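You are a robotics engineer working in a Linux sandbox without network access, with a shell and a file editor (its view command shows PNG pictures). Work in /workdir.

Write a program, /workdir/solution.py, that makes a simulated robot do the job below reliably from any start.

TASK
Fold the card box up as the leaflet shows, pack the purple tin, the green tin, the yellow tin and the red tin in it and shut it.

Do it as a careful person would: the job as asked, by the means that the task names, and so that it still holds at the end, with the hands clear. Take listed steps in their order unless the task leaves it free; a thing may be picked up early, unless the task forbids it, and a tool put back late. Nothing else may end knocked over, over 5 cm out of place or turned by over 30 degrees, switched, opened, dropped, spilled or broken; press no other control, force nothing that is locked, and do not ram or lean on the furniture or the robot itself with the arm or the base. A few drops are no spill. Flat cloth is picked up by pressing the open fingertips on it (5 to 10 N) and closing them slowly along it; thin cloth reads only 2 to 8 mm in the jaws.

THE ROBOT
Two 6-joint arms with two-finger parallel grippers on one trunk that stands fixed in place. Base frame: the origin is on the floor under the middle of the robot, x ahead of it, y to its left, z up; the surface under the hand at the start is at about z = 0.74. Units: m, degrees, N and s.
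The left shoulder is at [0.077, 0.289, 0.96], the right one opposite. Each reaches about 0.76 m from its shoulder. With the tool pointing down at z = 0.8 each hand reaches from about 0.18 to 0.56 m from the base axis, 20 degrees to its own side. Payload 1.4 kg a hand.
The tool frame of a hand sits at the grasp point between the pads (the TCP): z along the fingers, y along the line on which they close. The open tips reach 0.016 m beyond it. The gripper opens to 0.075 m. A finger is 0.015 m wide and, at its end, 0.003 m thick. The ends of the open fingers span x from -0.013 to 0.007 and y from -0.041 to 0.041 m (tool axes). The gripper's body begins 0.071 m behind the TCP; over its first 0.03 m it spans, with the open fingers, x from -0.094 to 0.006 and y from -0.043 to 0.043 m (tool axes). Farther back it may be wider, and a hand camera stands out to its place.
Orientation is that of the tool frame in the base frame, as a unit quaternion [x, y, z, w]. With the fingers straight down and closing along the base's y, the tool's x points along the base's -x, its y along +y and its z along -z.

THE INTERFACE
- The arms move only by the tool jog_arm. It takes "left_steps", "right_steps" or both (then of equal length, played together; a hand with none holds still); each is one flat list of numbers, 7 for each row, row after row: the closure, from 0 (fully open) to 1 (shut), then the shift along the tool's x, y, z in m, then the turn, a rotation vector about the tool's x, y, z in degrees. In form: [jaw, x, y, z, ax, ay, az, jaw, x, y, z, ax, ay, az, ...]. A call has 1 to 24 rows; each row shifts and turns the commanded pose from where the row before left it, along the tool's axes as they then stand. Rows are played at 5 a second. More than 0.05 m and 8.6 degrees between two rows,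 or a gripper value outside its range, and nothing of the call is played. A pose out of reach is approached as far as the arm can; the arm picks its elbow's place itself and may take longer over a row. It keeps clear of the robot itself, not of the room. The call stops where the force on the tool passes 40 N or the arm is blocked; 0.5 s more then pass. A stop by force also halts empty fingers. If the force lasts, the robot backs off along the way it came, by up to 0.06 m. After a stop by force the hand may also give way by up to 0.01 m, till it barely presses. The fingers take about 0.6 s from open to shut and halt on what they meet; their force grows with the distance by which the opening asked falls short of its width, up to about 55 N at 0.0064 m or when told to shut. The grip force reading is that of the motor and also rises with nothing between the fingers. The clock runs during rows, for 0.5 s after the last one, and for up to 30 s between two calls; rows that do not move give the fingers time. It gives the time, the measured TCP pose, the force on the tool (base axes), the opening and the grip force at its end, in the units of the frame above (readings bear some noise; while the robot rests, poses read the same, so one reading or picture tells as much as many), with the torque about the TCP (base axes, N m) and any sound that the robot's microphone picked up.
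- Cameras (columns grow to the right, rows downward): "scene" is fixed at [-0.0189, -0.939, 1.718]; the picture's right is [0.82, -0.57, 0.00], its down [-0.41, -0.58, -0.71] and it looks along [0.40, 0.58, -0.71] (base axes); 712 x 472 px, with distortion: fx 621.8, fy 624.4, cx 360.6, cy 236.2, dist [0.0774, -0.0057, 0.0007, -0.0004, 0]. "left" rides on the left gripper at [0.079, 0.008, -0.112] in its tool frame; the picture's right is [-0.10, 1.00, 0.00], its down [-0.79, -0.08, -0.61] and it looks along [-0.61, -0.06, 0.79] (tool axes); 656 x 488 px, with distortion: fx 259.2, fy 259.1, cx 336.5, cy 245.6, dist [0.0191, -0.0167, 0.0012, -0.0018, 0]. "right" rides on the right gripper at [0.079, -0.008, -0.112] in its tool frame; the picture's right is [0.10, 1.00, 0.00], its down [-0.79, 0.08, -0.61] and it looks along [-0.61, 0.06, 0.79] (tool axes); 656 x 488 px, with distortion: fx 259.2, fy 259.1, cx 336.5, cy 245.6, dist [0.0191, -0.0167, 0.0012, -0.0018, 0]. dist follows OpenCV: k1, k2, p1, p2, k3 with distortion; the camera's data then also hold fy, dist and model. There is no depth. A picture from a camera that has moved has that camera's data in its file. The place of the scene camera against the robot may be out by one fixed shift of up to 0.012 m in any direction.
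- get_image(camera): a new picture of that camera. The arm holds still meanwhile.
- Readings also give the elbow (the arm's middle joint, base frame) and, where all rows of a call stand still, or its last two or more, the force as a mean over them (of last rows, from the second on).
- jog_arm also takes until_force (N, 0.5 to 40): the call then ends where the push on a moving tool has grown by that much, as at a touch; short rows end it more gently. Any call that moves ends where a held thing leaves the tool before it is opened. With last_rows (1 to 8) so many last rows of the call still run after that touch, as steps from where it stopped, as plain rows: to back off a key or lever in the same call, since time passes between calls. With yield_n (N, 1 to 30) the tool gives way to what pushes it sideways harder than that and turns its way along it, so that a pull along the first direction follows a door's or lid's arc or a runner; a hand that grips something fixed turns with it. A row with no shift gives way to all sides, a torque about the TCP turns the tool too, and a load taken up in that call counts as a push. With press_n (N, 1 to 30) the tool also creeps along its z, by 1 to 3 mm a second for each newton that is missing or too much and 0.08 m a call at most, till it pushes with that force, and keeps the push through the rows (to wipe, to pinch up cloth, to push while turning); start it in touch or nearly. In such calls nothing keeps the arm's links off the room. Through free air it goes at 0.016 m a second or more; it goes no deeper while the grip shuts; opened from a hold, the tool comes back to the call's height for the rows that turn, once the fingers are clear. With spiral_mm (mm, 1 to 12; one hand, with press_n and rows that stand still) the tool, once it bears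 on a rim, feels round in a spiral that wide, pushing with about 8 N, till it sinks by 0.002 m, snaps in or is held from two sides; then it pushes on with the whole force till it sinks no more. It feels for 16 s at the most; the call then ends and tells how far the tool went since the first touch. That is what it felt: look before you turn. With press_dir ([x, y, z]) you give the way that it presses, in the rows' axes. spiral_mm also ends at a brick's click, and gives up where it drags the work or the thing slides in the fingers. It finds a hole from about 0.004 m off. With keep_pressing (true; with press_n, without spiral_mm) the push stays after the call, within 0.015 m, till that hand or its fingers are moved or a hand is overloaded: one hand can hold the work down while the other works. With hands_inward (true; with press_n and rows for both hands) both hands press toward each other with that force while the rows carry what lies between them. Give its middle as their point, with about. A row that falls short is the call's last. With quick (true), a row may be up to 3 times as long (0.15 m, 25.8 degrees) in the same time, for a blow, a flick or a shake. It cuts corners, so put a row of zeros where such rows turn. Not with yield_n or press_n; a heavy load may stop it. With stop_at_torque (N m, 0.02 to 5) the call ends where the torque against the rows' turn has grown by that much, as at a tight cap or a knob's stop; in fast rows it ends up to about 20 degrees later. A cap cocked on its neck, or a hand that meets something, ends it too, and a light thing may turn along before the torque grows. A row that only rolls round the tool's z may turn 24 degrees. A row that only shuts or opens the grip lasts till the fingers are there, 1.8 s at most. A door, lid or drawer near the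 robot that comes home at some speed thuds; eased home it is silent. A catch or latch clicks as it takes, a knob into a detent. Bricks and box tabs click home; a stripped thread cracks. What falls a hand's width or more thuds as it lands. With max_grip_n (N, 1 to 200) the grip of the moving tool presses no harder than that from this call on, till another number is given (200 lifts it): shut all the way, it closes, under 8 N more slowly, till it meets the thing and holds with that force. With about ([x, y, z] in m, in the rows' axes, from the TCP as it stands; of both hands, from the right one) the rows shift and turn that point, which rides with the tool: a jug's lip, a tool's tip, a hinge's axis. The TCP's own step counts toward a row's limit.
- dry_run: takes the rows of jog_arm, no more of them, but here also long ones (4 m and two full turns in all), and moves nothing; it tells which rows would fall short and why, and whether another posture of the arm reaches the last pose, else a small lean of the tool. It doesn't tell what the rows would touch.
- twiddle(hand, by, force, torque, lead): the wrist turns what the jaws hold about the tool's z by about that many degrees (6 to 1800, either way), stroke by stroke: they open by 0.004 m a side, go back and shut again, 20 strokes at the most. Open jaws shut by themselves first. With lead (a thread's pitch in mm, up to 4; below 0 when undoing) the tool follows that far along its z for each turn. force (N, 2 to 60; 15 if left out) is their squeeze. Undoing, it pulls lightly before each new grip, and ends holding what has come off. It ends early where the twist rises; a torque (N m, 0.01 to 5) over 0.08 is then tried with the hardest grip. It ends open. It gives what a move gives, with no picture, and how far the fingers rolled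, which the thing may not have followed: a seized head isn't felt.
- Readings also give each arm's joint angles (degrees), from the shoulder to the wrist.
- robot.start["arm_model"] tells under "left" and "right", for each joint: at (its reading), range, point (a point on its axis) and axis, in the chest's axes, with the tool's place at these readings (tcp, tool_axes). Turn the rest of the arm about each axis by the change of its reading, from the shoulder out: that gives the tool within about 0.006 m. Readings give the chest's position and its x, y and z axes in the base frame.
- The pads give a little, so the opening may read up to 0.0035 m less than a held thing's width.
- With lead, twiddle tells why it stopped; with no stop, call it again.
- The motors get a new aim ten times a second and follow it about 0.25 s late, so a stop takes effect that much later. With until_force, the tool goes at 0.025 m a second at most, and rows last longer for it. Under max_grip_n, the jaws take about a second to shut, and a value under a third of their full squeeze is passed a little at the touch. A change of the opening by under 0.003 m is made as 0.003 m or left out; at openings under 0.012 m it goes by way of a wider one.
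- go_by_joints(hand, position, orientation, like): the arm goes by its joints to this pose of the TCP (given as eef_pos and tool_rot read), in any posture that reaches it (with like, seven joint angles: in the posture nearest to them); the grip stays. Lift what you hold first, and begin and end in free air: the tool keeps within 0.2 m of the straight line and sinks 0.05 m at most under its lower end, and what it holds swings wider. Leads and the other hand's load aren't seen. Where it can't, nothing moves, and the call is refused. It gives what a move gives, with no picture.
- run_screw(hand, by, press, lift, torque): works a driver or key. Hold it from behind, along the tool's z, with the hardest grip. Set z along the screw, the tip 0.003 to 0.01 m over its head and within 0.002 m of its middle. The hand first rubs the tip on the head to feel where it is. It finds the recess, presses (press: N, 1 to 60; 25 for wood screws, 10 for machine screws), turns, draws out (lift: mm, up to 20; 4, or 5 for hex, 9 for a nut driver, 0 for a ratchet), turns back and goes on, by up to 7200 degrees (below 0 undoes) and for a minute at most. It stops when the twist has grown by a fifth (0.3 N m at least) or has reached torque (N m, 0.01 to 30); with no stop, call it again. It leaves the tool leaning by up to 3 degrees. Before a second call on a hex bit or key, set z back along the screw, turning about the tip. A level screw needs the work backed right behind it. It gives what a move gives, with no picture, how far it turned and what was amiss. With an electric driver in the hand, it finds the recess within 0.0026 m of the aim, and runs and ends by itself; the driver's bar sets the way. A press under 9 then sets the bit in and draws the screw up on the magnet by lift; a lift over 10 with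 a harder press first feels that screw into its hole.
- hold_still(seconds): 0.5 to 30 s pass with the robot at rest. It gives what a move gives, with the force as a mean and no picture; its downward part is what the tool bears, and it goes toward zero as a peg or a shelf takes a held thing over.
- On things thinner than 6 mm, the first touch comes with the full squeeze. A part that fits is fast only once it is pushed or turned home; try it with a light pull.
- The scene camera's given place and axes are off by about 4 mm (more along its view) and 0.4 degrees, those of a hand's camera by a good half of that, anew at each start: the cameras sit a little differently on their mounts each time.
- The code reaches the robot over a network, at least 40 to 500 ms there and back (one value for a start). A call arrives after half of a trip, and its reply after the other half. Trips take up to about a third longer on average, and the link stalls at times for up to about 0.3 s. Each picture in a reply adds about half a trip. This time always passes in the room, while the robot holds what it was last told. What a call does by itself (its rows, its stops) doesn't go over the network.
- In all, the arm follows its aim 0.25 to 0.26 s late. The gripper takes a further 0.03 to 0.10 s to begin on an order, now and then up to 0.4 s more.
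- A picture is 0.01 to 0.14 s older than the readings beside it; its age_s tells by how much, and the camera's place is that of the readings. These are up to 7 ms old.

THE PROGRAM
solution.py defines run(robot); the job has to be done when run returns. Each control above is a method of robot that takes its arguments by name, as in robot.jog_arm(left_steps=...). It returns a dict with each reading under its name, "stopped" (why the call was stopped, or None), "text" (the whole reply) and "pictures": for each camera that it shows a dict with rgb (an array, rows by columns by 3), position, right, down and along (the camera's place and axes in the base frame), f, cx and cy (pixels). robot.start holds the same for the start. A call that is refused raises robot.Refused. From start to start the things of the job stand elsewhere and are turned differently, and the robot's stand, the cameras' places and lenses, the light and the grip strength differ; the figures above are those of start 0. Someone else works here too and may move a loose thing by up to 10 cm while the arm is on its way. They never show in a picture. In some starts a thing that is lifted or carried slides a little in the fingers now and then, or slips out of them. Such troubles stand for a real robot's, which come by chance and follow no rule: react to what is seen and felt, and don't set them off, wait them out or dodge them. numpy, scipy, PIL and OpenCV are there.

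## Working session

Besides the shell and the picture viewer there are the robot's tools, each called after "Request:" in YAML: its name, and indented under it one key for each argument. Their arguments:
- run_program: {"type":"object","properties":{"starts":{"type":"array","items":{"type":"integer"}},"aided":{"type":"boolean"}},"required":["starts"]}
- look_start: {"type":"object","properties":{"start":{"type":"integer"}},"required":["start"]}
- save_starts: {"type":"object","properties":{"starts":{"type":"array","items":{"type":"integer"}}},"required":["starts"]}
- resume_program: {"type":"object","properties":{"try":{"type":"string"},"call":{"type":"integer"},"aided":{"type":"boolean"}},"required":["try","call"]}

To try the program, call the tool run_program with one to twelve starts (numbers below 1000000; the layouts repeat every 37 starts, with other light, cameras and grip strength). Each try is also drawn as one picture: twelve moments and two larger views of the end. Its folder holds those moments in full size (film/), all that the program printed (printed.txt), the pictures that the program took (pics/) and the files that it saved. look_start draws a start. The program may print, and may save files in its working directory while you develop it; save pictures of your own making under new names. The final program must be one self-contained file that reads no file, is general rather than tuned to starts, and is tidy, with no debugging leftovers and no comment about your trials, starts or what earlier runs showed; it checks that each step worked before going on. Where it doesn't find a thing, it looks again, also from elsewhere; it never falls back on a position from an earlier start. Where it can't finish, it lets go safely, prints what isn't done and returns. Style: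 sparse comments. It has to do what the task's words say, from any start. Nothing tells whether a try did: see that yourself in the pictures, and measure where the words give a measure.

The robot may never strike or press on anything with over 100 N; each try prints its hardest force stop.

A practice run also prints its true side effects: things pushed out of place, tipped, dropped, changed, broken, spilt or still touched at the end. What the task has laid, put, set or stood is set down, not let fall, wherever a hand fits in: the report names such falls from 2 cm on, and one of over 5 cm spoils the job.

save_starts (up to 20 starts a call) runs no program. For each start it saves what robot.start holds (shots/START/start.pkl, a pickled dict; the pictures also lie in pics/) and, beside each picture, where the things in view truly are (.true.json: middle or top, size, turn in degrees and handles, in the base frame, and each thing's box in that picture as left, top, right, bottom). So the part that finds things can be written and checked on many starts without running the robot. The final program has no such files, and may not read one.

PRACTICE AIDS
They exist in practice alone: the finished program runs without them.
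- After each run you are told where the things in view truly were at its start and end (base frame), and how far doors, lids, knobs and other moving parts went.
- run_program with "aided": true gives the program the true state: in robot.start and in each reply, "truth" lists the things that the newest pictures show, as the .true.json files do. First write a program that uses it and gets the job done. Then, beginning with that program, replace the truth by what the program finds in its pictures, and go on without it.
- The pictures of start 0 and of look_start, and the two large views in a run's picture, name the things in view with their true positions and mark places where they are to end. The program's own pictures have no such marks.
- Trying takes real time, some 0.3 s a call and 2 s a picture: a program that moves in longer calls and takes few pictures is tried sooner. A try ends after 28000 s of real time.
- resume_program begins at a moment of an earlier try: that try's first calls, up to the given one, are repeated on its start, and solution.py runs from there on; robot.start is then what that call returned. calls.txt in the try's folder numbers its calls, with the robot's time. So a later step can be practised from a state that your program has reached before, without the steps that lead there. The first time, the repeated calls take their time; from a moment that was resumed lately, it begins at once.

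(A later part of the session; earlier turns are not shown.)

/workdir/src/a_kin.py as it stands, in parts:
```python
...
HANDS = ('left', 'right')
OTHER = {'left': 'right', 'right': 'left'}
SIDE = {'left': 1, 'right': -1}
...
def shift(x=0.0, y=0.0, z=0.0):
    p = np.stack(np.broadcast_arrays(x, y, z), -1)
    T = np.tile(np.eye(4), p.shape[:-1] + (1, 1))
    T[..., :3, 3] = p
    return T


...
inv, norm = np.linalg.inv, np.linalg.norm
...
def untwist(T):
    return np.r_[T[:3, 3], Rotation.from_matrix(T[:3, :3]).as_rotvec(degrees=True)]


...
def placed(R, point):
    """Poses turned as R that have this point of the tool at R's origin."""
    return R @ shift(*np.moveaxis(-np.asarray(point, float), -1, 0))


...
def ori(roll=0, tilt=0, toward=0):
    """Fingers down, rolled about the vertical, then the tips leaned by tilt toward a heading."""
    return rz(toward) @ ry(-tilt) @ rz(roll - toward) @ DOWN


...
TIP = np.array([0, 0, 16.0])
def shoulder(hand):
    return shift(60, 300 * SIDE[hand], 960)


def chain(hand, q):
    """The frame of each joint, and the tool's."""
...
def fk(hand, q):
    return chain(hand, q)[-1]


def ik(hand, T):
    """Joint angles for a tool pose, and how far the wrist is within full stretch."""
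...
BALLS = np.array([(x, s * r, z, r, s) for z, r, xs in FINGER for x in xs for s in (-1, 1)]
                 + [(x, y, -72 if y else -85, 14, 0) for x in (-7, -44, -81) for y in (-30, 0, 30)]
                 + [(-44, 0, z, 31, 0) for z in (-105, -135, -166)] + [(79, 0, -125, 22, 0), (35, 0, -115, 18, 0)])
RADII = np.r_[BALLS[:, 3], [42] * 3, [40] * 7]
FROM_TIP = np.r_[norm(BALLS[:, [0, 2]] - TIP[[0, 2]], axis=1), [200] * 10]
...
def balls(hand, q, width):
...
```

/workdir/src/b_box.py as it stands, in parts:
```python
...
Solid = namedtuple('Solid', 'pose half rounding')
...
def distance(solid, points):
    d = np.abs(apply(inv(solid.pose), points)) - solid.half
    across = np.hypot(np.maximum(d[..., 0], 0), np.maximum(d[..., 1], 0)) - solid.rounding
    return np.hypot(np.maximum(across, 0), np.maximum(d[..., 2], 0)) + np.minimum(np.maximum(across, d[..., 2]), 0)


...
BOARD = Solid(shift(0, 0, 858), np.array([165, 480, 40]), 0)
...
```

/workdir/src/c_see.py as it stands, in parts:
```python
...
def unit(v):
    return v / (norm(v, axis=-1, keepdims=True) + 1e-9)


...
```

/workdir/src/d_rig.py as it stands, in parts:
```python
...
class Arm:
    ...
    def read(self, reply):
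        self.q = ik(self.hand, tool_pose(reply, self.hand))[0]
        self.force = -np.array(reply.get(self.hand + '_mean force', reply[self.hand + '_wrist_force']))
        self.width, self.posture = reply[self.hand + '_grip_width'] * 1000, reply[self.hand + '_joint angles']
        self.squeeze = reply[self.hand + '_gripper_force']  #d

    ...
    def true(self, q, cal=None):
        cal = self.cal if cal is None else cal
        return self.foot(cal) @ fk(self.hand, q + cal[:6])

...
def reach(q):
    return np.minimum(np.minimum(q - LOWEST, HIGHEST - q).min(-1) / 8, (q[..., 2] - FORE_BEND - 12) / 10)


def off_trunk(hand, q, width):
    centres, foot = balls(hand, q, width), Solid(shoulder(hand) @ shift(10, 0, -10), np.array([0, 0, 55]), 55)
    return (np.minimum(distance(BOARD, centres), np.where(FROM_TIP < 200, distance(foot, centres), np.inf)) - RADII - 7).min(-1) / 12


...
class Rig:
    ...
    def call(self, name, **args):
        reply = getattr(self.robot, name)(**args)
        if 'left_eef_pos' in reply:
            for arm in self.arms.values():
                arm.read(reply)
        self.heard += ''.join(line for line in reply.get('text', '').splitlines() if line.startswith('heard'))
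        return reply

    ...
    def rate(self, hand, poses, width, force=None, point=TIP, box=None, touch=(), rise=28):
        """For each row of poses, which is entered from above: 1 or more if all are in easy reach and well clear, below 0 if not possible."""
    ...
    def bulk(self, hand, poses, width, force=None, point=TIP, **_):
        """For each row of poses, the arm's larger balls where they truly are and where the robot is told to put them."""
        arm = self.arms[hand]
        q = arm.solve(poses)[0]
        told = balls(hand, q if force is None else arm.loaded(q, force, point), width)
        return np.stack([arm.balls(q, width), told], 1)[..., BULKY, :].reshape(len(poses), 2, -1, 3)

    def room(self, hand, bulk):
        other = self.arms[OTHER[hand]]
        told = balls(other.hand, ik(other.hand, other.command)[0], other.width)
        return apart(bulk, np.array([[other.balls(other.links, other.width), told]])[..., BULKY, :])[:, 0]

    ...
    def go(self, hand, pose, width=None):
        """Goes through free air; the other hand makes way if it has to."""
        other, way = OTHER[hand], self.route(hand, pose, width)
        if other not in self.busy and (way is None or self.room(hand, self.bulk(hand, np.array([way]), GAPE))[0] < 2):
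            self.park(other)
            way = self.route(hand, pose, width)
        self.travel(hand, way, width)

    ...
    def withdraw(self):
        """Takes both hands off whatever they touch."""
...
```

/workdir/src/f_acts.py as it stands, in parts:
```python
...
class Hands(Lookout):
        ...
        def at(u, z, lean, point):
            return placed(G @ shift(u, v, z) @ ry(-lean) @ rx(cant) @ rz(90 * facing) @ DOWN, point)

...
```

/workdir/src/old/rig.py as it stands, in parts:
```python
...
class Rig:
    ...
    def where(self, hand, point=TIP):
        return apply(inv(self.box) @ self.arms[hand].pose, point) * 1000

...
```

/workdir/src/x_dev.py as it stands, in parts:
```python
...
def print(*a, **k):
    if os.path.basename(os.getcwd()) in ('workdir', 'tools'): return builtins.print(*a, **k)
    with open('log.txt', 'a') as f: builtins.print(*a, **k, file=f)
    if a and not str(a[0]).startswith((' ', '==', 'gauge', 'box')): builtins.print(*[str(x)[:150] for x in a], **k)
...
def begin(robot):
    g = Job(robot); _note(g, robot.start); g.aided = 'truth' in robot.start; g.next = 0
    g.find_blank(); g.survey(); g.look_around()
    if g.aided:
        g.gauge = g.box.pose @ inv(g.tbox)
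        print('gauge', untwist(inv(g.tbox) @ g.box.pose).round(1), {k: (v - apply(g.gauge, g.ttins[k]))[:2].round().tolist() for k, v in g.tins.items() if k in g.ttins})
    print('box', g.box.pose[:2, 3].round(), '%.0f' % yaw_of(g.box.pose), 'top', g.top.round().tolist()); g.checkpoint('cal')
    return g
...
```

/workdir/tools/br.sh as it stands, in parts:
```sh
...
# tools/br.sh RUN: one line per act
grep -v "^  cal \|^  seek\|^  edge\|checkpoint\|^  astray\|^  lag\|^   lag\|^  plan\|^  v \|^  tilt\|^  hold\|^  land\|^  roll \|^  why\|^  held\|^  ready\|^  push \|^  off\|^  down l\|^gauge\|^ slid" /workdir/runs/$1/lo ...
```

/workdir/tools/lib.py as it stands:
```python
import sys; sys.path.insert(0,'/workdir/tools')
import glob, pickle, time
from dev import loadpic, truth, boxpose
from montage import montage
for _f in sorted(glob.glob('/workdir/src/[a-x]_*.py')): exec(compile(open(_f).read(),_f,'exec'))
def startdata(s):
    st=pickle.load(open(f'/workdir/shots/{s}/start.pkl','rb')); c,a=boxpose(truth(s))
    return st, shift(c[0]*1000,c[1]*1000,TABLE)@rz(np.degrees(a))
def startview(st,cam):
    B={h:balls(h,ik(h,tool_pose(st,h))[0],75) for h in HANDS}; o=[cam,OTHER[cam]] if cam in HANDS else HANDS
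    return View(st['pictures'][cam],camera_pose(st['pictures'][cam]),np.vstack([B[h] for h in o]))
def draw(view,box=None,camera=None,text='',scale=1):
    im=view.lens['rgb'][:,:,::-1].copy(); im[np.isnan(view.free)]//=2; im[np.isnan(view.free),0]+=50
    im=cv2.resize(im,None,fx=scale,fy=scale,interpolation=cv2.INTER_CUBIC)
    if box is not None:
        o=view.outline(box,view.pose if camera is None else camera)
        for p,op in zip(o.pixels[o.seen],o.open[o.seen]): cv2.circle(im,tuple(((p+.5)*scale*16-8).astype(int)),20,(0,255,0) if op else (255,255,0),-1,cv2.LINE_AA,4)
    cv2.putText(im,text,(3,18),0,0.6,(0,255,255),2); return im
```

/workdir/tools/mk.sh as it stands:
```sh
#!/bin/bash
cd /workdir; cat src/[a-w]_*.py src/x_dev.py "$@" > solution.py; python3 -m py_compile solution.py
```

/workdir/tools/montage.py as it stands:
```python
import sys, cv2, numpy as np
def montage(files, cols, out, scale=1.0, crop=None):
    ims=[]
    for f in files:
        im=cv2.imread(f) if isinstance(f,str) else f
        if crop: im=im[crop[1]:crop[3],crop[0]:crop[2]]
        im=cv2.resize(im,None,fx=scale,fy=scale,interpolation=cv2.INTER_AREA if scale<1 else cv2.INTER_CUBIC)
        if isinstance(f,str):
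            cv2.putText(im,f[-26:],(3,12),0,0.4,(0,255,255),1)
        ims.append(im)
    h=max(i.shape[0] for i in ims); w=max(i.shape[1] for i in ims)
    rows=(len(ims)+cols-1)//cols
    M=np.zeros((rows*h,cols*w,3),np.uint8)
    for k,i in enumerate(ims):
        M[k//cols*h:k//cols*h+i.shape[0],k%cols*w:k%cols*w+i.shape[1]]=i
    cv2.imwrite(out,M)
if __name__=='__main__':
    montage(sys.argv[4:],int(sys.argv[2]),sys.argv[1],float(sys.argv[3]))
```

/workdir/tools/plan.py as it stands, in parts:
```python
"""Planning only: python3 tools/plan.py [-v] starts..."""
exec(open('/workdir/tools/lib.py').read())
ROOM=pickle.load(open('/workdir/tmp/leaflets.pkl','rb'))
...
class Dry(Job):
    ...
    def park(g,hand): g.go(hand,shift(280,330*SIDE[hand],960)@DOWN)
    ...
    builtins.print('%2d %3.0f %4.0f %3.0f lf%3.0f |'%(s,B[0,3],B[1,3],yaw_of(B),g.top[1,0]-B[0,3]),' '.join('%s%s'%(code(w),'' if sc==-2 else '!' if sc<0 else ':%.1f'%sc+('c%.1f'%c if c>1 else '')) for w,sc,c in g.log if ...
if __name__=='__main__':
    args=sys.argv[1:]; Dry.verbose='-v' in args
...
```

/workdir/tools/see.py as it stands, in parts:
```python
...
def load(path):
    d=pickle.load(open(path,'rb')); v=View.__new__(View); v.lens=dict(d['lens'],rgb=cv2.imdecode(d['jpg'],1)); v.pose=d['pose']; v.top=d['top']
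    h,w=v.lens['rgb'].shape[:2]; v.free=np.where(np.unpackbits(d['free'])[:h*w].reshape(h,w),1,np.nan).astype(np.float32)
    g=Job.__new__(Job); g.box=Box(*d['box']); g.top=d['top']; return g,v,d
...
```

View /workdir/runs/097_start9/film.png

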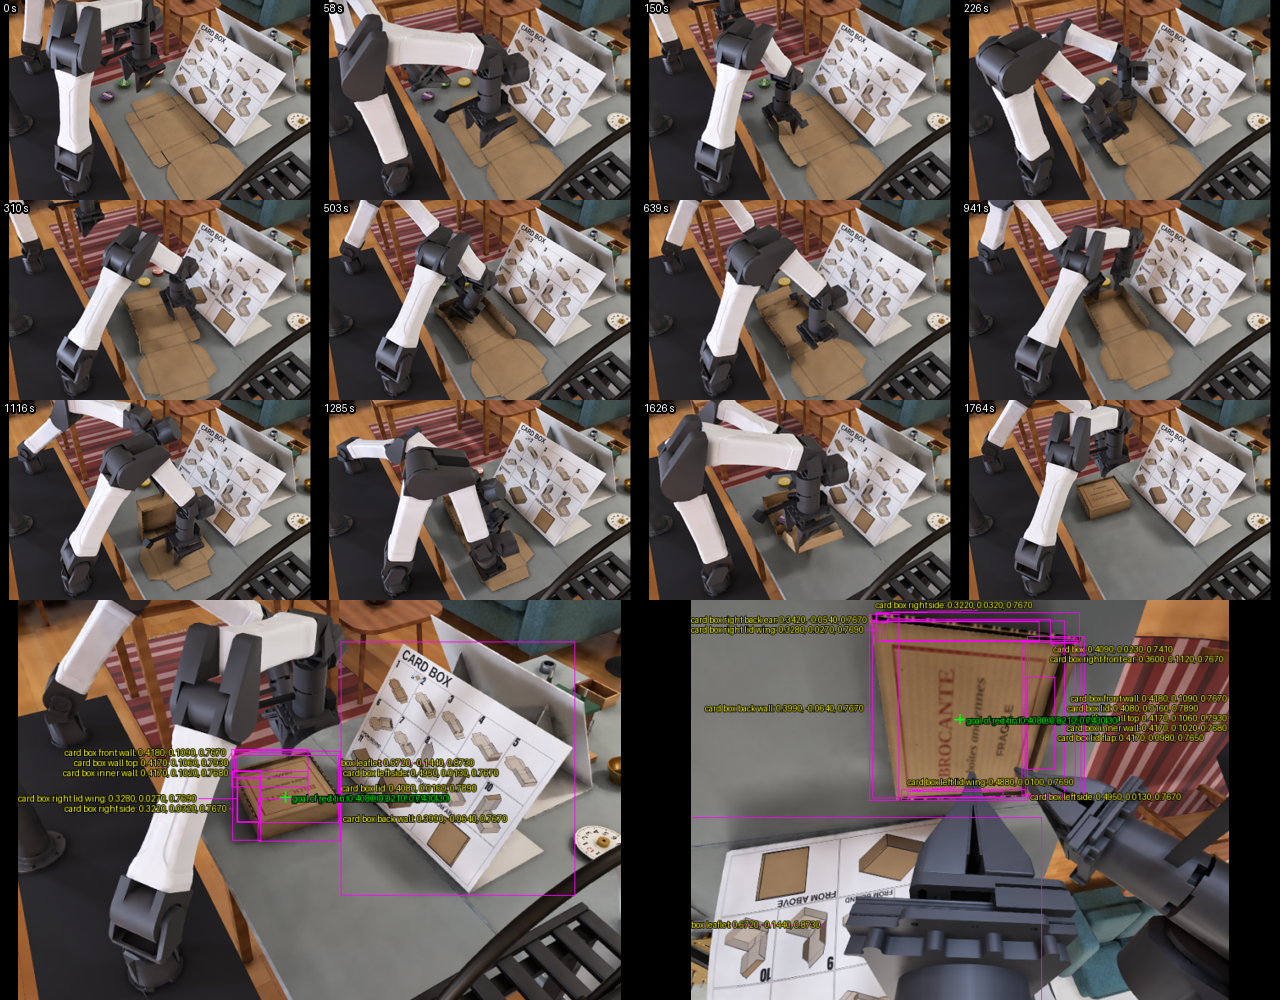

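```bash
cd /workdir; for r in 097_start24 097_start9 097_start34; do echo "#### $r"; grep -A1 "^STOP" runs/$r/log.txt | grep -v "^--" | sed 's/hand out of reach, approached as far as the arm can: //; s/the arm would meet //; s/(the readings.*//' | cut -c1-190 | paste - - | sed 's/  */ /g' | cut -c1-270; done
```

```text
#### 097_start24
STOP left left row 23 (row 23: the other arm; short by 0.005 m and 0.0 degrees)	 at call 32 ['begin1966', 'survey954', 'go782', 'travel793'] q [-73. 58. 56. 49. -42. 24.] now [-73. 58. 55. 52. -42. 22.] trunk 4.89 F [ 0. -4. 1.] w 75
STOP left left row 3 (row 3: the other arm; short by 0.01 m and 0.0 degrees)	 at call 408 ['act1794', 'roll_front1432', 'latch1471', 'let_go1242'] q [-58. 43. 81. 27. -21. -35.] now [-58. 44. 82. 25. -21. -35.] trunk 3.38 F [0. 0. 1.] w 30
STOP left left row 1 (row 1: the other arm; short by 0.011 m and 0.0 degrees)	 at call 410 ['front1796', 'until1687', 'withdraw890', 'move718'] q [-59. 42. 82. 27. -21. -36.] now [-58. 44. 82. 25. -21. -35.] trunk 2.95 F [0. 0. 2.] w 42
#### 097_start9
STOP left left row 14 (row 14: the other arm; short by 0.009 m and 6.0 degrees)	 at call 24 ['begin1966', 'survey954', 'go782', 'travel793'] q [-65. 61. 50. 42. -35. -11.] now [-64. 57. 57. 38. -33. -4.] trunk 5.17 F [ 2. -5. -0.] w 75
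STOP left stopped in row 3 (left hand): the force on the tool passed its limit at 46 N 	 at call 376 ['perform1694', 'act1794', 'roll_front1423', 'follow871'] q [-56. 41. 99. 27. -26. -56.] now [-53. 40. 91. 32. -20. -56.] trunk 1.01 F [ 2. -3. -6.] w 28
STOP left left row 19 (row 19: the other arm; short by 0.006 m and 3.0 degrees)	 at call 584 ['<lambda>1811', 'inspect1118', 'go782', 'travel793'] q [-67. 59. 53. 45. -40. -85.] now [-67. 59. 53. 46. -38. -81.] trunk 1.47 F [ 1. -3. -2.] w 50
STOP left left row 1 (row 1: the other arm; short by 0.014 m and 0.0 degrees)	 at call 586 ['<lambda>1811', 'inspect1120', 'withdraw890', 'move718'] q [-67. 58. 52. 48. -38. -82.] now [-67. 59. 53. 46. -39. -82.] trunk 1.31 F [ 2. -5. -0.] w 62
STOP right right row 2 (row 2: the other arm; short by 0.016 m and 0.0 degrees)	 at call 589 ['inspect1118', 'go780', 'park787', 'travel793'] q [ -7. -1. 110. 71. 0. -3.] now [ -7. -1. 106. 75. 0. -2.] trunk 7.04 F [ 0. -0. -0.] w 62
STOP left left row 1 (row 1: the other arm; short by 0.012 m and 0.0 degrees)	 at call 591 ['<lambda>1811', 'inspect1120', 'withdraw890', 'move718'] q [-67. 58. 52. 47. -39. -82.] now [-67. 59. 54. 45. -39. -82.] trunk 1.43 F [ 0. -1. -0.] w 74
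STOP right right row 2 (row 2: the other arm; short by 0.024 m and 0.0 degrees)	 at call 594 ['inspect1118', 'go780', 'park787', 'travel793'] q [ -7. -1. 110. 71. 0. -3.] now [ -7. -1. 104. 76. 0. -3.] trunk 7.04 F [-2. -0. -1.] w 74
STOP right right row 10 (row 10: the other arm; short by 0.003 m and 1.0 degrees)	 at call 703 ['inspect1118', 'go780', 'park787', 'travel793'] q [-7. 14. 87. 84. -0. 25.] now [-7. 15. 87. 83. 0. 28.] trunk 11.78 F [-4. 2. -1.] w 68
STOP left left row 1 (row 1: the other arm; short by 0.003 m and 1.0 degrees)	 at call 704 ['until1688', '<lambda>1763', 'inspect1120', 'withdraw885'] q [-66. 78. 27. 46. -39. -53.] now [-66. 77. 28. 46. -39. -52.] trunk 3.51 F [-1. 5. 1.] w 62
STOP right right row 2 (row 2: joint 4 at its end (1 is at the shoulder); short by 0.007 m and 1.0 degrees)	 at call 707 ['<lambda>1763', 'inspect1120', 'withdraw890', 'move718'] q [-9. 15. 83. 88. -0. 23.] now [-8. 14. 85. 87. -0. 23.] trunk 11.72 F [ 3. -0. 2.] w 75
STOP right right row 3 (row 3: the other arm; short by 0.016 m and 7.0 degrees)	 at call 708 ['inspect1118', 'go780', 'park787', 'travel793'] q [ -7. 3. 103. 75. -0. 4.] now [-8. 8. 96. 79. -1. 11.] trunk 8.79 F [-4. 1. -2.] w 75
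STOP right right row 1 (row 1: the other arm; short by 0.007 m and 2.0 degrees)	 at call 713 ['inspect1118', 'go780', 'park787', 'travel793'] q [ -9. 4. 100. 79. -1. 2.] now [-9. 6. 97. 83. -1. 3.] trunk 9.81 F [-2. 1. -0.] w 75
#### 097_start34
STOP right stopped in row 4 (right hand): the force on the tool passed its limit at 40 N 	 at call 76 ['perform1694', 'act1756', 'pry1288', 'bear1266'] q [ 43. 39. 112. 24. 2. -48.] now [ 42. 37. 110. 16. 10. -51.] trunk 9.61 F [ -1. -2. -15.] w 59
STOP right right row 1 (row 1: the robot's body; short by 0.006 m and 2.0 degrees)	 at call 554 ['perform1694', 'act1756', 'pry1274', 'bear1266'] q [ 21. 24. 154. 9. 10. -61.] now [ 21. 23. 154. 10. 23. -60.] trunk 1.28 F [ 2. -8. -29.] w 75
STOP right right row 1 (row 1: the robot's body; short by 0.004 m and 1.0 degrees)	 at call 573 ['perform1694', 'act1756', 'pry1274', 'bear1266'] q [ 30. 18. 151. 14. 1. -50.] now [ 30. 18. 150. 15. 11. -51.] trunk 0.43 F [ -3. -3. -29.] w 74
STOP right right row 2 (row 2: the robot's body; short by 0.013 m and 5.0 degrees)	 at call 592 ['perform1694', 'act1756', 'pry1274', 'bear1266'] q [ 33. 18. 151. 14. 3. -45.] now [ 34. 17. 150. 15. 12. -45.] trunk 0.23 F [ -2. -0. -11.] w 75
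STOP right right row 4 (row 4: the robot's body; short by 0.01 m and 0.0 degrees)	 at call 596 ['flap1763', 'until1687', 'withdraw890', 'move718'] q [ 34. 5. 149. 27. 12. -46.] now [ 34. 10. 150. 21. 9. -46.] trunk -0.11 F [-0. -1. 1.] w 75
STOP right right row 2 (row 2: the robot's body; short by 0.014 m and 5.0 degrees)	 at call 613 ['perform1694', 'act1756', 'pry1274', 'bear1266'] q [ 33. 18. 151. 15. 3. -45.] now [ 34. 17. 150. 15. 12. -45.] trunk 0.20 F [ -3. -2. -14.] w 75
STOP right right row 2 (row 2: the robot's body; short by 0.012 m and 5.0 degrees)	 at call 632 ['perform1694', 'act1756', 'pry1274', 'bear1266'] q [ 34. 18. 150. 15. 3. -44.] now [ 34. 17. 150. 15. 11. -44.] trunk 0.17 F [ -2. -2. -15.] w 75
```

```bash
cd /workdir; for r in runs/09[2-7]*; do [ -f $r/log.txt ] && awk -v r=$(basename $r) '/^==/{w=$0} /^  v .*most/{v=$0} /^  u /{if (w ~ /wing|tuck/) print r, w, v, $0}' $r/log.txt; done | sed 's/== fold the//; s/  */ /g; s/\. / /g; s/facing/f/; s/_start/_/' | cut -c1-140
```

```text
093_0 near wing v 0 f -1 cant 0 most 27 u -25.8 [62 62 0 62 61 60 59 58 57.] d(-2 -1 -0.3) t1 nw=44
093_0 far wing v 0 f -1 cant 0 most 27 u -27.9 [69 69 68 68 0 67 67 66 64 63 61.] d(1 1 0.1) t2 nbe=82 fw=49
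093_23 near wing v 0 f 1 cant 0 most 27 u -26.9 [66 66 0 65 65 64 63 61 60.] d(-1 2 0.2) nbe=84 nw=46
093_23 far wing v 0 f -1 cant 0 most 27 u -25.8 [66 65 0 65 64 64 62 61 60.] d(-2 -0 -0.2) t2 fw=19
093_23 tuck v -25 f 1 cant 12 most 27 u -26.2 [67 67 0 66 47.] d(-1 0 -0.2) t3 fs=89
093_23 tuck v -25 f 1 cant 12 most 27 u -26.0 [68 68 0 67 67 66 64 63 61.] d(0 -0 -0.4) t3 tuck=49
094_0 near wing v 0 f -1 cant 0 most 27 u -28.1 [68 68 0 65 43.] d(-2 1 -0.3) t1 fbe=81
094_0 near wing v 25 f 1 cant 0 most 27 u -26.8 [63 63 0 62 61 60 60 58 57.] d(-0 2 -0.3) t1 nw=44
094_0 far wing v 0 f -1 cant 0 most 27 u -27.3 [69 67 67 0 67 66 65 63 60 57.] d(1 0 -0.8) t2 fs=90 fw=45
094_0 tuck v -25 f 1 cant 12 most 27 u -25.7 [69 65 65 0 64 64 63 62 61 59.] d(1 -2 -0.1) t2 tuck=46
097_24 near wing v 0 f -1 cant 0 most 27 u -26.8 [67 63 61 61 0 60 60 59 58 57 56.] d(1 -2 0.2) t1 fs=89 top=86 nw=45 inner=93
097_24 far wing v 0 f -1 cant 0 most 27 u -26.1 [67 66 0 66 65 64 63 62 60.] d(0 -0 0.3) t1 fbe=81 fw=48
097_24 tuck v 0 f 1 cant 12 most 27 u -25.7 [70 65 64 0 64 64 63 62 60 59.] d(-1 -2 0.1) t1 tuck=46
097_34 near wing v 25 f -1 cant 25 most 27 u -27.1 [67 67 0 66 66 21.] d(-0 2 0.0) t1 fs=89
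097_34 near wing v 0 f -1 cant 12 most 22 u -26.5 [65 65 0 64 64 39.] d(-2 -0 -0.0) t1 front=89 fs=89
097_9 near wing v 0 f -1 cant 0 most 27 u -25.9 [62 62 0 61 61 60 59 58 57.] d(-1 1 -0.2) inner=93 nw=44
097_9 far wing v 0 f -1 cant 0 most 27 u -26.8 [66 66 0 65 65 64 63 62 60.] d(-6 -0 -0.3) t1 lid=0 fw=44
097_9 tuck v -25 f 1 cant 12 most 27 u -26.2 [67 65 65 0 65 64 62 61 58 55.] d(-0 -0 0.1) t1 top=86 tuck=46 fbe=84
```

```bash
cd /workdir; grep -l dry_run tmp/*.py src/old/*.py tools/*.py runs/*/solution.py 2>/dev/null | head
```

```text
tmp/e11.py
runs/003_start3/solution.py
runs/028_start1/solution.py
runs/029_start1/solution.py
```

```bash
cd /workdir; grep -n -B14 -A14 dry_run runs/029_start1/solution.py | tail -50 | cut -c1-200; head -c 1500 runs/029_start1/printed.txt
```

```text
614-        for p, R in (([0, -20 * s, 170], ori(0, 10, 30 * s)), ([0, -20 * s, 120], ori(70 * s, 25, 70 * s)), ([-20, -30 * s, 60], ori(100 * s, 10, 0)),
615-                     ([0, -10 * s, 70], ori(40 * s, 35, 90 * s)), ([20, -40 * s, 140], ori(-10 * s, 25, 0)), ([10, -60 * s, 60], ori(-50 * s, 15, 60 * s))):
616-            g.go(h, g.box.pose @ shift(*p) @ R @ shift(*-TIP)); f = g.survey(h)
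617-    g.gauge = g.box.pose @ inv(g.tbox)
618-    print('gauge', untwist(inv(g.tbox) @ g.box.pose).round(1), [a.cal[:6].round(1) for a in g.arms.values()], [a.sag.round(2) for a in g.arms.values()])
619-    return g
620-def run(robot):
621-    g=restore(robot,'027_start1/cal.pkl'); r,l=g.arms['right'],g.arms['left']
622-    rng=np.random.default_rng(0); out=[]
623-    g.go('right',shift(330,-330,880)@DOWN)
624-    def dry(Ts):
625-        rows=[]; c=r.command
626-        for T in Ts:
627-            d=untwist(inv(c)@T); rows+=[1-r.gape/75,*d[:3]/1000,*d[3:]]; c=T
628:        return g.call('dry_run',right_steps=[float(x) for x in rows])
629-    for k,R in enumerate((ori(-90,25,-90),ori(50,20,-90),ori(0,20,-90),ori(-90,0,0))):
630-        g.go('left',shift(360,30,830)@R)
631-        for j in range(22):
632-            Rr=ori(rng.choice([-90,0,90,45,-45]),rng.uniform(0,30),rng.uniform(-10,150))
633-            a=rng.uniform(-130,-50); end=np.array([360,30,830])+rng.normal(0,30,3)
634-            Ts=[shift(*(end+[cos(a)*d,sin(a)*d,0]))@Rr for d in np.linspace(345,0,24)]
635-            if (g.rate('right',r.true(ik('right',Ts[0])[0])[None,None],75)[0])<0.3: continue
636-            rep=dry(Ts)
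637-            out.append(dict(ql=l.q.copy(),Ts=Ts,text=rep['text']))
638-    for j in range(30):
639-        Rr=ori(rng.choice([-90,0,90,45,-45,130]),rng.uniform(0,35),rng.uniform(0,360)); y=rng.uniform(-480,-150); z=rng.uniform(755,830)
640-        Ts=[shift(x,y,z)@Rr for x in np.linspace(330,100,24)]
641-        out.append(dict(ql=l.q.copy(),Ts=Ts,text=dry(Ts)['text']))
642-    print(out[0]['text'][:900]); print(out[-1]['text'][:600]); print(rep.keys())
right hand would fall short: row 13, 14, 15, 16, 17, 18, 19, 20, 21, 22, 23, 24 (row 13: the arm would meet the other arm; short by 0.009 m and 0.0 degrees; no clear posture reaches the last pose from here; it does with the tool turned by [1.0, -30.0, -4.0] degrees about the base axes)
right hand would fall short: row 7, 8, 9, 10, 11, 12, 13, 14, 15, 16, 17, 18, 19, 20, 21, 22, 23, 24 (row 7: the arm would meet the robot's body; short by 0.006 m and 0.0 degrees; no clear posture reaches the last pose from here)
dict_keys(['stopped', 'text', 'right hand would fall short', 'truth', 'pictures'])
```

```bash
cd /workdir; cat > tmp/r.py <<'E'
def run(robot):
    g = begin(robot); rng = np.random.default_rng(1); out = []; t0 = time.time()
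    def sample(hand, n, xs=(230, 520), zs=(745, 960), ys=(-300, 330)):
        T = placed(shift(rng.uniform(*xs, n), SIDE[hand] * rng.uniform(*ys, n), rng.uniform(*zs, n)) @ ori(rng.uniform(-180, 180, n), rng.uniform(0, 1, n) ** 0.7 * 55, rng.uniform(0, 360, n)), TIP)
        q, slack = ik(hand, T)
        return q[(reach(q) > 0.3) & (slack > 5)]
    def gaps(hand, q, w):
        o = g.arms[OTHER[hand]]; b = balls(o.hand, o.q, o.width); a = balls(hand, q, w)
        return (cdist(a.reshape(-1, 3), b) - RADII).min(1).reshape(len(q), -1).__sub__(RADII).min(1)
    def dry(hand, qs, w, kind):
        rows, c = [], g.arms[hand].command
        for T in fk(hand, qs):
            d = untwist(inv(c) @ T); rows += [1 - w / 75, *d[:3] / 1000, *d[3:]]; c = T
        try: text = g.call('dry_run', **{hand + '_steps': [float(x) for x in rows]})['text']
        except robot.Refused as e: text = 'REFUSED ' + str(e)
        o = g.arms[OTHER[hand]]
        out.append(dict(kind=kind, hand=hand, qs=qs, w=w, qo=o.q.copy(), wo=o.width, text=text))
    def probe(hand, vias, targets, gap, count, kind):
        arm, done = g.arms[hand], 0
        for _ in range(count * 6):
            if done == count or not len(targets): break
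            w = rng.choice([0, 40, 75]); a, b = vias[rng.integers(len(vias))], targets[rng.integers(len(targets))]
            lead = np.linspace(arm.q, a, 13)
            if gap(lead, w).min() < 45 or off_trunk(hand, lead, w).min() < 2: continue
            line = np.linspace(a, b, 120); d = gap(line, w)
            if d.min() > -12: continue
            j = np.argmax(d < -12); i = max(np.flatnonzero(d[:j] > 55), default=0)
            if kind == 'arm' and off_trunk(hand, line[:j], w).min() < 1.5: continue
            dry(hand, np.vstack([lead[4::4], np.linspace(a, line[i], 3)[1:], np.linspace(line[i], line[j], 20)[1:]]), w, kind); done += 1
    for hand in HANDS:
        g.park('left'); g.park('right')
        body = lambda q, w: off_trunk(hand, q, w) * 12 + 7
        Q = sample(hand, 5000, (130, 330), (745, 900), (-50, 520)); d = body(Q, 50)
        probe(hand, Q[d > 60], Q[(d < -12) & (d > -60)], body, 220 if hand == 'right' else 90, 'body')
        print('body', hand, len(out), time.time() - t0)
    for still in HANDS:
        hand = OTHER[still]; g.park(hand); g.busy = {hand: 'holds'}
        P = sample(still, 1500, (280, 480), (800, 930), (-230, 130) if still == 'left' else (-90, 280))
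        P = P[g.rate(still, g.arms[still].true(P)[:, None], 75, rise=0) > 0.7]; n = 0
        for p in P:
            if n == 14: break
            if g.room(still, g.bulk(still, g.arms[still].true(p)[None, None], 75))[0] < 3: continue
            try: g.go(still, g.arms[still].true(p), rng.choice([0, 50, 75]))
            except Trouble: g.withdraw(); continue
            Q = sample(hand, 1500); gap = lambda q, w: gaps(hand, q, w); d = gap(Q, 50)
            probe(hand, Q[d > 70], Q[(d < -14) & (d > -45)], gap, 28, 'arm'); n += 1
        g.busy = {}; g.park(still)
        print('arm', still, len(out), time.time() - t0)
        pickle.dump(out, open('probe.pkl', 'wb'))
E
tools/mk.sh tmp/r.py
```

```text
(no output)
```

Request:
run_program:
  starts: [33]
  aided: true

```text
start 33: the program ran to its end; ended at 442 s after 1169 calls; force stops 0; side effects: none; picture: runs/098_start33/film.png
truly, at the start (base frame, m): card box middle [0.469, -0.107, 0.741], turned -170.0 degrees; purple tin middle [0.393, 0.17, 0.75], turned -160.0 degrees; card box inside top [0.469, -0.108, 0.743], turned -170.0 degrees; green tin middle [0.482, 0.193, 0.75], turned -103.0 degrees; yellow tin middle [0.58, 0.18, 0.75], turned -80.0 degrees; red tin middle [0.669, 0.201, 0.75], turned -93.0 degrees; card box right front ear middle [0.339, -0.016, 0.741], turned to -0.0 degrees (shut 90.0, open 0.0); card box right side middle [0.358, -0.127, 0.741], turned to 0.0 degrees (shut 90.0, open 0.0); card box right back ear middle [0.378, -0.237, 0.741], turned to 0.0 degrees (shut 90.0, open 0.0); card box inner wall middle [0.439, 0.06, 0.741], turned to -0.0 degrees (shut 90.0, open 0.0); card box front wall middle [0.449, 0.004, 0.741], turned to -0.0 degrees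 (shut 90.0, open 0.0); card box wall top middle [0.444, 0.032, 0.741], turned to -0.0 degrees (shut 90.0, open 0.0); card box back wall middle [0.489, -0.217, 0.741], turned to -0.0 degrees (shut 90.0, open 0.0); card box right lid wing middle [0.408, -0.344, 0.741], turned to 0.0 degrees (shut 90.0, open 0.0); card box left front ear middle [0.559, 0.024, 0.741], turned to -0.0 degrees (shut 90.0, open 0.0); card box left side middle [0.579, -0.087, 0.741], turned to 0.0 degrees (shut 90.0, open 0.0)
truly, at the end (base frame, m): card box middle [0.469, -0.107, 0.741], turned -170.0 degrees; purple tin middle [0.393, 0.17, 0.75], turned -160.0 degrees; card box inside top [0.469, -0.108, 0.743], turned -170.0 degrees; green tin middle [0.482, 0.193, 0.75], turned -103.0 degrees; yellow tin middle [0.58, 0.18, 0.75], turned -80.0 degrees; red tin middle [0.669, 0.201, 0.75], turned -93.0 degrees; card box right lid wing middle [0.408, -0.344, 0.741], turned to 0.0 degrees (shut 90.0, open 0.0); card box right back ear middle [0.378, -0.237, 0.741], turned to 0.0 degrees (shut 90.0, open 0.0); card box right side middle [0.358, -0.127, 0.741], turned to 0.0 degrees (shut 90.0, open 0.0); card box lid middle [0.508, -0.323, 0.741], turned to 0.0 degrees (shut 90.0, open 0.0); card box back wall middle [0.489, -0.217, 0.741], turned to -0.0 degrees (shut 90.0, open 0.0); card box lid flap middle [0.526, -0.423, 0.741], turned to 0.0 degrees (shut 90.0, open 0.0); card box inner wall middle [0.439, 0.06, 0.741], turned to -0.0 degrees (shut 90.0, open 0.0); card box right front ear middle [0.339, -0.016, 0.741], turned to -0.0 degrees (shut 90.0, open 0.0); card box left lid wing middle [0.608, -0.308, 0.741], turned to 0.0 degrees (shut 90.0, open 0.0); card box left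 back ear middle [0.599, -0.197, 0.741], turned to 0.0 degrees (shut 90.0, open 0.0)
truly, parts that move: card box right front ear turns from 90 (shut) to 0 (open) degrees: -0 at the start, -0 to -0 on the way, -0 at the end; card box right side turns from 90 (shut) to 0 (open) degrees: 0 at the start, 0 to 0 on the way, 0 at the end; card box right back ear turns from 90 (shut) to 0 (open) degrees: 0 at the start, 0 to 0 on the way, 0 at the end; card box inner wall turns from 90 (shut) to 0 (open) degrees: -0 at the start, -0 to -0 on the way, -0 at the end; card box front wall turns from 90 (shut) to 0 (open) degrees: -0 at the start, -0 to -0 on the way, -0 at the end; card box wall top turns from 90 (shut) to 0 (open) degrees: -0 at the start, -0 to -0 on the way, -0 at the end; card box back wall turns from 90 (shut) to 0 (open) degrees: -0 at the start, -0 to -0 on the way, -0 at the end; card box right lid wing turns from 90 (shut) to 0 (open) degrees: 0 at the start, 0 to 0 on the way, 0 at the end
body left 90 20.474141836166382
body right 310 61.042954206466675
arm left 702 172.6671438217163
arm right 1094 270.26476216316223
```

```bash
cd /workdir; cat > tmp/pr.py <<'E'
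exec(open('/workdir/tools/lib.py').read())
from collections import Counter
D=pickle.load(open('runs/098_start33/probe.pkl','rb'))
names=['f%d,%d'%(b[2],b[0]) for b in BALLS[:-14]]+['body%d'%i for i in range(9)]+['mot0','mot1','mot2','cam','camb','w0','w1','w2','fo0','fo1','fo2','fo3','elb','up0','up1']
for d in D:
    m=re.search(r'\(row (\d+): ([^;]*); short by ([\d.]+) m and ([\d.]+)',d['text'])
    d['row'],d['why'],d['short']=(int(m[1])-1,m[2],float(m[3])*1000) if m else (None,d['text'][:30],0)
if __name__=='__main__':
    print(Counter((d['kind'],d['why'][:45]) for d in D))
    S={}
    for d in D:
        if d['kind']=='arm' and 'other arm' in d['why'] and d['row']>4:
            k=d['row']; q=d['qs'][k-1]; a=balls(d['hand'],q,d['w']); b=balls(OTHER[d['hand']],d['qo'],d['wo']); G=cdist(a,b)-RADII[:,None]-RADII
            i,j=np.unravel_index(G.argmin(),G.shape); f=lambda n:re.sub(r'(f-?\d+),.*|body\d',lambda m:'fing' if m[1] else 'body',n)
            S.setdefault(tuple(sorted((f(names[i]),f(names[j])))),[]).append(G.min())
    for k,v in sorted(S.items(),key=lambda kv:-len(kv[1]))[:24]: print(k,len(v),np.percentile(v,[0,25,50,75,100]).round())
    print('early',sum(1 for d in D if d['row'] is not None and d['row']<=4))
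    S={}
    for d in D:
        if d['kind']=='body' and 'body' in d['why'] and d['row']>4:
            k=d['row']; q=d['qs'][k-1]; c=balls(d['hand'],q,d['w']); foot=Solid(shoulder(d['hand']) @ shift(10, 0, -10), np.array([0, 0, 55]), 55)
            G=np.array([distance(BOARD,c),np.where(FROM_TIP<200,distance(foot,c),np.inf)])-RADII; s,i=np.unravel_index(G.argmin(),G.shape)
            S.setdefault((['board','foot'][s],f(names[i])),[]).append(G.min())
    for k,v in sorted(S.items(),key=lambda kv:-len(kv[1]))[:24]: print(k,len(v),np.percentile(v,[0,25,50,75,100]).round())
E
OMP_NUM_THREADS=1 python3 tmp/pr.py
```

```text
Counter({('arm', 'the arm would meet the other arm'): 471, ('arm', 'every row is in reach'): 313, ('body', "the arm would meet the robot's body"): 208, ('body', 'every row is in reach'): 102})
('fing', 'w0') 56 [-11.  -4.   4.  10.  29.]
('w0', 'w1') 37 [-11.  -6.   1.   7.  24.]
('w0', 'w2') 36 [ 7. 11. 14. 16. 18.]
('cam', 'w0') 32 [-11.  -8.  -4.   5.  12.]
('body', 'w0') 30 [-8. -1.  6.  9. 28.]
('body', 'fing') 26 [-10.  -8.  -3.   2.  13.]
('w0', 'w0') 24 [-9. -4.  1.  4. 18.]
('fo0', 'w0') 22 [ 1.  4.  8. 12. 15.]
('fo1', 'w0') 17 [-3.  2.  3.  4.  7.]
('fo0', 'w1') 16 [-4.  4.  8. 10. 13.]
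('fing', 'fing') 15 [-10.  -8.  -6.  -4.   1.]
('fo1', 'w1') 14 [-10.  -6.  -2.   4.  10.]
('fing', 'w1') 14 [-10.  -9.  -5.   3.  12.]
('cam', 'fing') 12 [-11.  -8.  -4.  -0.   5.]
('w1', 'w2') 11 [-9.  5.  7. 10. 14.]
('fing', 'mot2') 10 [0. 5. 5. 6. 7.]
('body', 'w1') 9 [-8. -5. -1. 13. 29.]
('fo2', 'w1') 8 [-10.  -4.  -2.  -1.   2.]
('body', 'cam') 7 [-10.  -6.  -2.   1.  18.]
('w1', 'w1') 7 [-10.  -2.   0.   2.   5.]
('mot2', 'w1') 6 [-6. -5. -4. -1.  8.]
('fing', 'w2') 5 [ 3. 11. 14. 18. 19.]
('up0', 'w1') 5 [ 2.  3.  6.  8. 14.]
('body', 'body') 5 [-5. -2. -2.  3.  3.]
early 0
('board', 'fing') 99 [-12.  -2.   1.  10.  25.]
('board', 'body') 38 [-3. 12. 15. 17. 26.]
('board', 'cam') 36 [-11.  -6.  -1.   1.  17.]
('foot', 'cam') 23 [-9. -1.  1.  4. 20.]
('board', 'camb') 4 [-9. -5. -1.  2.  6.]
('foot', 'fing') 3 [-1.  0.  1.  5.  9.]
('board', 'mot2') 2 [-9. -5. -1.  3.  6.]
('board', 'w0') 2 [-2. -1. -0.  1.  2.]
('foot', 'camb') 1 [-9. -9. -9. -9. -9.]
```

```bash
cd /workdir; cat > tmp/fitb.py <<'E'
__name__='x'; exec(open('/workdir/tmp/pr.py').read())
rng=np.random.default_rng(int(sys.argv[1]))
# link, x, y, z, r, mirrored, finger
M=[(6,-4,2,9,5,1,1),(6,0,5,-12,6,1,1),(6,-22,5,-12,6,1,1),(6,-4,8,-35,9,1,1),(6,-45,8,-35,9,1,1),(6,-8,10,-55,11,1,1),(6,-40,10,-55,11,1,1),(6,-74,10,-55,11,1,1),
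   (6,-7,30,-75,14,1,0),(6,-44,30,-75,14,1,0),(6,-81,30,-75,14,1,0),(6,-15,0,-85,16,0,0),(6,-73,0,-85,16,0,0),(6,-44,0,-105,31,0,0),(6,-44,0,-135,31,0,0),(4,0,0,0,31,0,0),(6,79,12,-125,16,1,0),(6,35,0,-115,18,0,0),
   (3,74,0,50,42,0,0),(3,35,0,50,42,0,0),(3,0,12,0,40,1,0),(3,74,0,20,35,0,0),(3,90,15,60,25,1,0),(3,20,15,40,30,1,0)]+[(2,-60,0,z,40,0,0) for z in (200,150,100,50)]+[(2,0,0,0,40,0,0),(1,0,0,200,40,0,0),(1,0,0,130,40,0,0)]
M=np.array(M,float); P0=M[:,1:5].copy()
idx=np.r_[np.arange(len(M)),np.flatnonzero(M[:,5])]; sg=np.r_[M[:,5],-np.ones(int(M[:,5].sum()))]; link=M[idx,0].astype(int); fing=M[idx,6]
A=[];B=[]
for d in D:
    ks=[(d['row'],1),(d['row']-1,0)] if d['row'] is not None else [(23,0)]
    k=ks[-1][0]; ks+=[(j,0) for j in (k-4,k-8) if j>4]
    for k,y in ks:
        F=np.array(chain(d['hand'],d['qs'][k]))
        if d['kind']=='arm': A.append((F,d['w'],np.array(chain(OTHER[d['hand']],d['qo'])),d['wo'],y))
        else: B.append((F,d['w'],SIDE[d['hand']],y))
A=[np.array(a) for a in zip(*A)]; B=[np.array(b) for b in zip(*B)]
def cen(P,F,w):
    loc=np.repeat((P[idx,:3]*np.c_[np.ones(len(idx)),sg,np.ones(len(idx))])[None],len(F),0); loc[...,1]+=w[:,None]/2*fing*sg
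    G=F[:,link]; return np.einsum('nbij,nbj->nbi',G[...,:3,:3],loc)+G[...,:3,3]
def bodygap(c,r,side,S):
    c=c*np.stack([side*0+1,side,side*0+1],-1)[:,None]
    board=Solid(shift(0,0,S[1]),np.array([S[0],480,S[2]]),0); foot=Solid(shift(S[3],300,S[4]),np.array([0,0,55]),S[5])
    return np.stack([distance(board,c),np.where(link>=4,distance(foot,c),999)],1)-r
def back(g,F,rows,ball,vec,wt):
    loc=np.einsum('nij,ni->nj',F[rows,link[ball],:3,:3],vec); loc[:,1]*=sg[ball]
    np.add.at(g,idx[ball],np.c_[loc,-np.ones(len(rows))]*wt[:,None])
def ev(P,S,T=0):
    r=P[idx,3]; a,b=cen(P,A[0],A[1]),cen(P,A[2],A[3])
    d=np.sqrt(np.maximum((a*a).sum(-1)[:,:,None]+(b*b).sum(-1)[:,None]-2*a@b.transpose(0,2,1),1e-6))-r[:,None]-r
    n=np.arange(len(d)); k=(d.reshape(len(d),-1)-T*A[4][:,None]*rng.random((1,d[0].size))).argmin(1); i,j=np.unravel_index(k,d.shape[1:]); ga=d[n,i,j]
    c=cen(P,B[0],B[1]); e=bodygap(c,r,B[2],S); m=np.arange(len(e)); s,l=np.unravel_index(e.reshape(len(e),-1).argmin(1),e.shape[1:]); gb=e[m,s,l]
    w=lambda gap,y:np.where(y,2*np.clip(gap+1,0,6),np.clip(gap-1,-4,0))
    g=np.zeros_like(P); u=unit(a[n,i]-b[n,j]); wa=w(ga,A[4]); back(g,A[0],n,i,u,wa); back(g,A[2],n,j,-u,wa)
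    wb=w(gb,B[3]); cc=c[m,l][:,None]; one=lambda cc,S:bodygap(np.repeat(cc,len(idx),1),r,B[2],S)[m,s,l]
    back(g,B[0],m,l,np.stack([one(cc+0.1*v,S)-gb for v in np.eye(3)],-1)/0.1,wb)
    gs=np.array([((one(cc,S+0.1*v)-gb)/0.1*wb).sum() for v in np.eye(len(S))])
    return ga,gb,g,gs
P=P0.copy(); S0=np.array([165,858,40,70,950,55.]); S=S0.copy(); z=np.r_[P.ravel(),S]; z0=z.copy(); m1=m2=0*z
def rep(ga,gb):
    for n,g,y in (('arm',ga,A[4]),('body',gb,B[3])): print(n,'hit: gap pct',np.percentile(g[y==1],[50,90,97,100]).round(1),'free:',np.percentile(g[y==0],[0,1,3,10]).round(1))
for it in range(700):
    P,S=z[:-6].reshape(-1,4),z[-6:]; ga,gb,g,gs=ev(P,S,6*max(0,1-it/400)); g[M[:,5]==0,1]=0
    if it==0: rep(ga,gb)
    g=np.r_[g.ravel(),gs]+0.15*(z-z0); m1=0.9*m1+0.1*g; m2=0.99*m2+0.01*g*g
    z=z-0.6*(1-it/720)*m1/(np.sqrt(m2/(1-0.99**(it+1)))+1)
rep(ga,gb); print(S.round())
for m,p in zip(M,P): print(int(m[0]),m[5:].astype(int),m[1:5].astype(int),'->',p.round().astype(int))
pickle.dump((M,P,S),open('/workdir/tmp/fitb.pkl','wb'))
E
time OMP_NUM_THREADS=1 python3 tmp/fitb.py 0
```

```text
arm hit: gap pct [-2.8  6.6 14.6 45.7] free: [-22.7 -17.9 -14.1  -9. ]
body hit: gap pct [ 0.4 13.4 19.6 25.4] free: [-16.  -14.7 -12.9  -9.2]
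arm hit: gap pct [-2.4  2.1  4.4 13.8] free: [-14.2  -5.7  -3.3   0.2]
body hit: gap pct [-1.   0.1  2.7 14.8] free: [-19.7  -5.   -2.6  -0.7]
[166. 831.  39.  75. 978.  52.]
6 [1 1] [-4  2  9  5] -> [-7  5 17  1]
6 [1 1] [  0   5 -12   6] -> [28 13  6  0]
6 [1 1] [-22   5 -12   6] -> [-22   5  -8   1]
6 [1 1] [ -4   8 -35   9] -> [  8  22 -38   1]
6 [1 1] [-45   8 -35   9] -> [-52  17 -27   1]
6 [1 1] [ -8  10 -55  11] -> [ -9   5 -55   3]
6 [1 1] [-40  10 -55  11] -> [-46  27 -65  -1]
6 [1 1] [-74  10 -55  11] -> [-89  21 -46   2]
6 [1 0] [ -7  30 -75  14] -> [ -2  62 -60   1]
6 [1 0] [-44  30 -75  14] -> [-35  28 -83   7]
6 [1 0] [-81  30 -75  14] -> [-91  53 -62   5]
6 [0 0] [-15   0 -85  16] -> [-15   0 -88   6]
6 [0 0] [-73   0 -85  16] -> [-94   0 -93  10]
6 [0 0] [ -44    0 -105   31] -> [ -39    0 -105   16]
6 [0 0] [ -44    0 -135   31] -> [ -43    0 -140   26]
4 [0 0] [ 0  0  0 31] -> [  0   0 -10  26]
6 [1 0] [  79   12 -125   16] -> [  96   -9 -119    3]
6 [0 0] [  35    0 -115   18] -> [  32    0 -108    8]
3 [0 0] [74  0 50 42] -> [86  0 51 25]
3 [0 0] [35  0 50 42] -> [53  0 72 28]
3 [1 0] [ 0 12  0 40] -> [ 1  0  4 45]
3 [0 0] [74  0 20 35] -> [68  0 19 31]
3 [1 0] [90 15 60 25] -> [89 10 80 19]
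3 [1 0] [20 15 40 30] -> [24 23 13 20]
2 [0 0] [-60   0 200  40] -> [-54   0 203  39]
2 [0 0] [-60   0 150  40] -> [-57   0 145  32]
2 [0 0] [-60   0 100  40] -> [-51   0 104  30]
2 [0 0] [-60   0  50  40] -> [-56   0  20  76]
2 [0 0] [ 0  0  0 40] -> [ 0  0  0 40]
1 [0 0] [  0   0 200  40] -> [  0   0 206  44]
1 [0 0] [  0   0 130  40] -> [  0   0 130  40]
real	2m28.284s
user	2m3.848s
sys	0m21.571s
```

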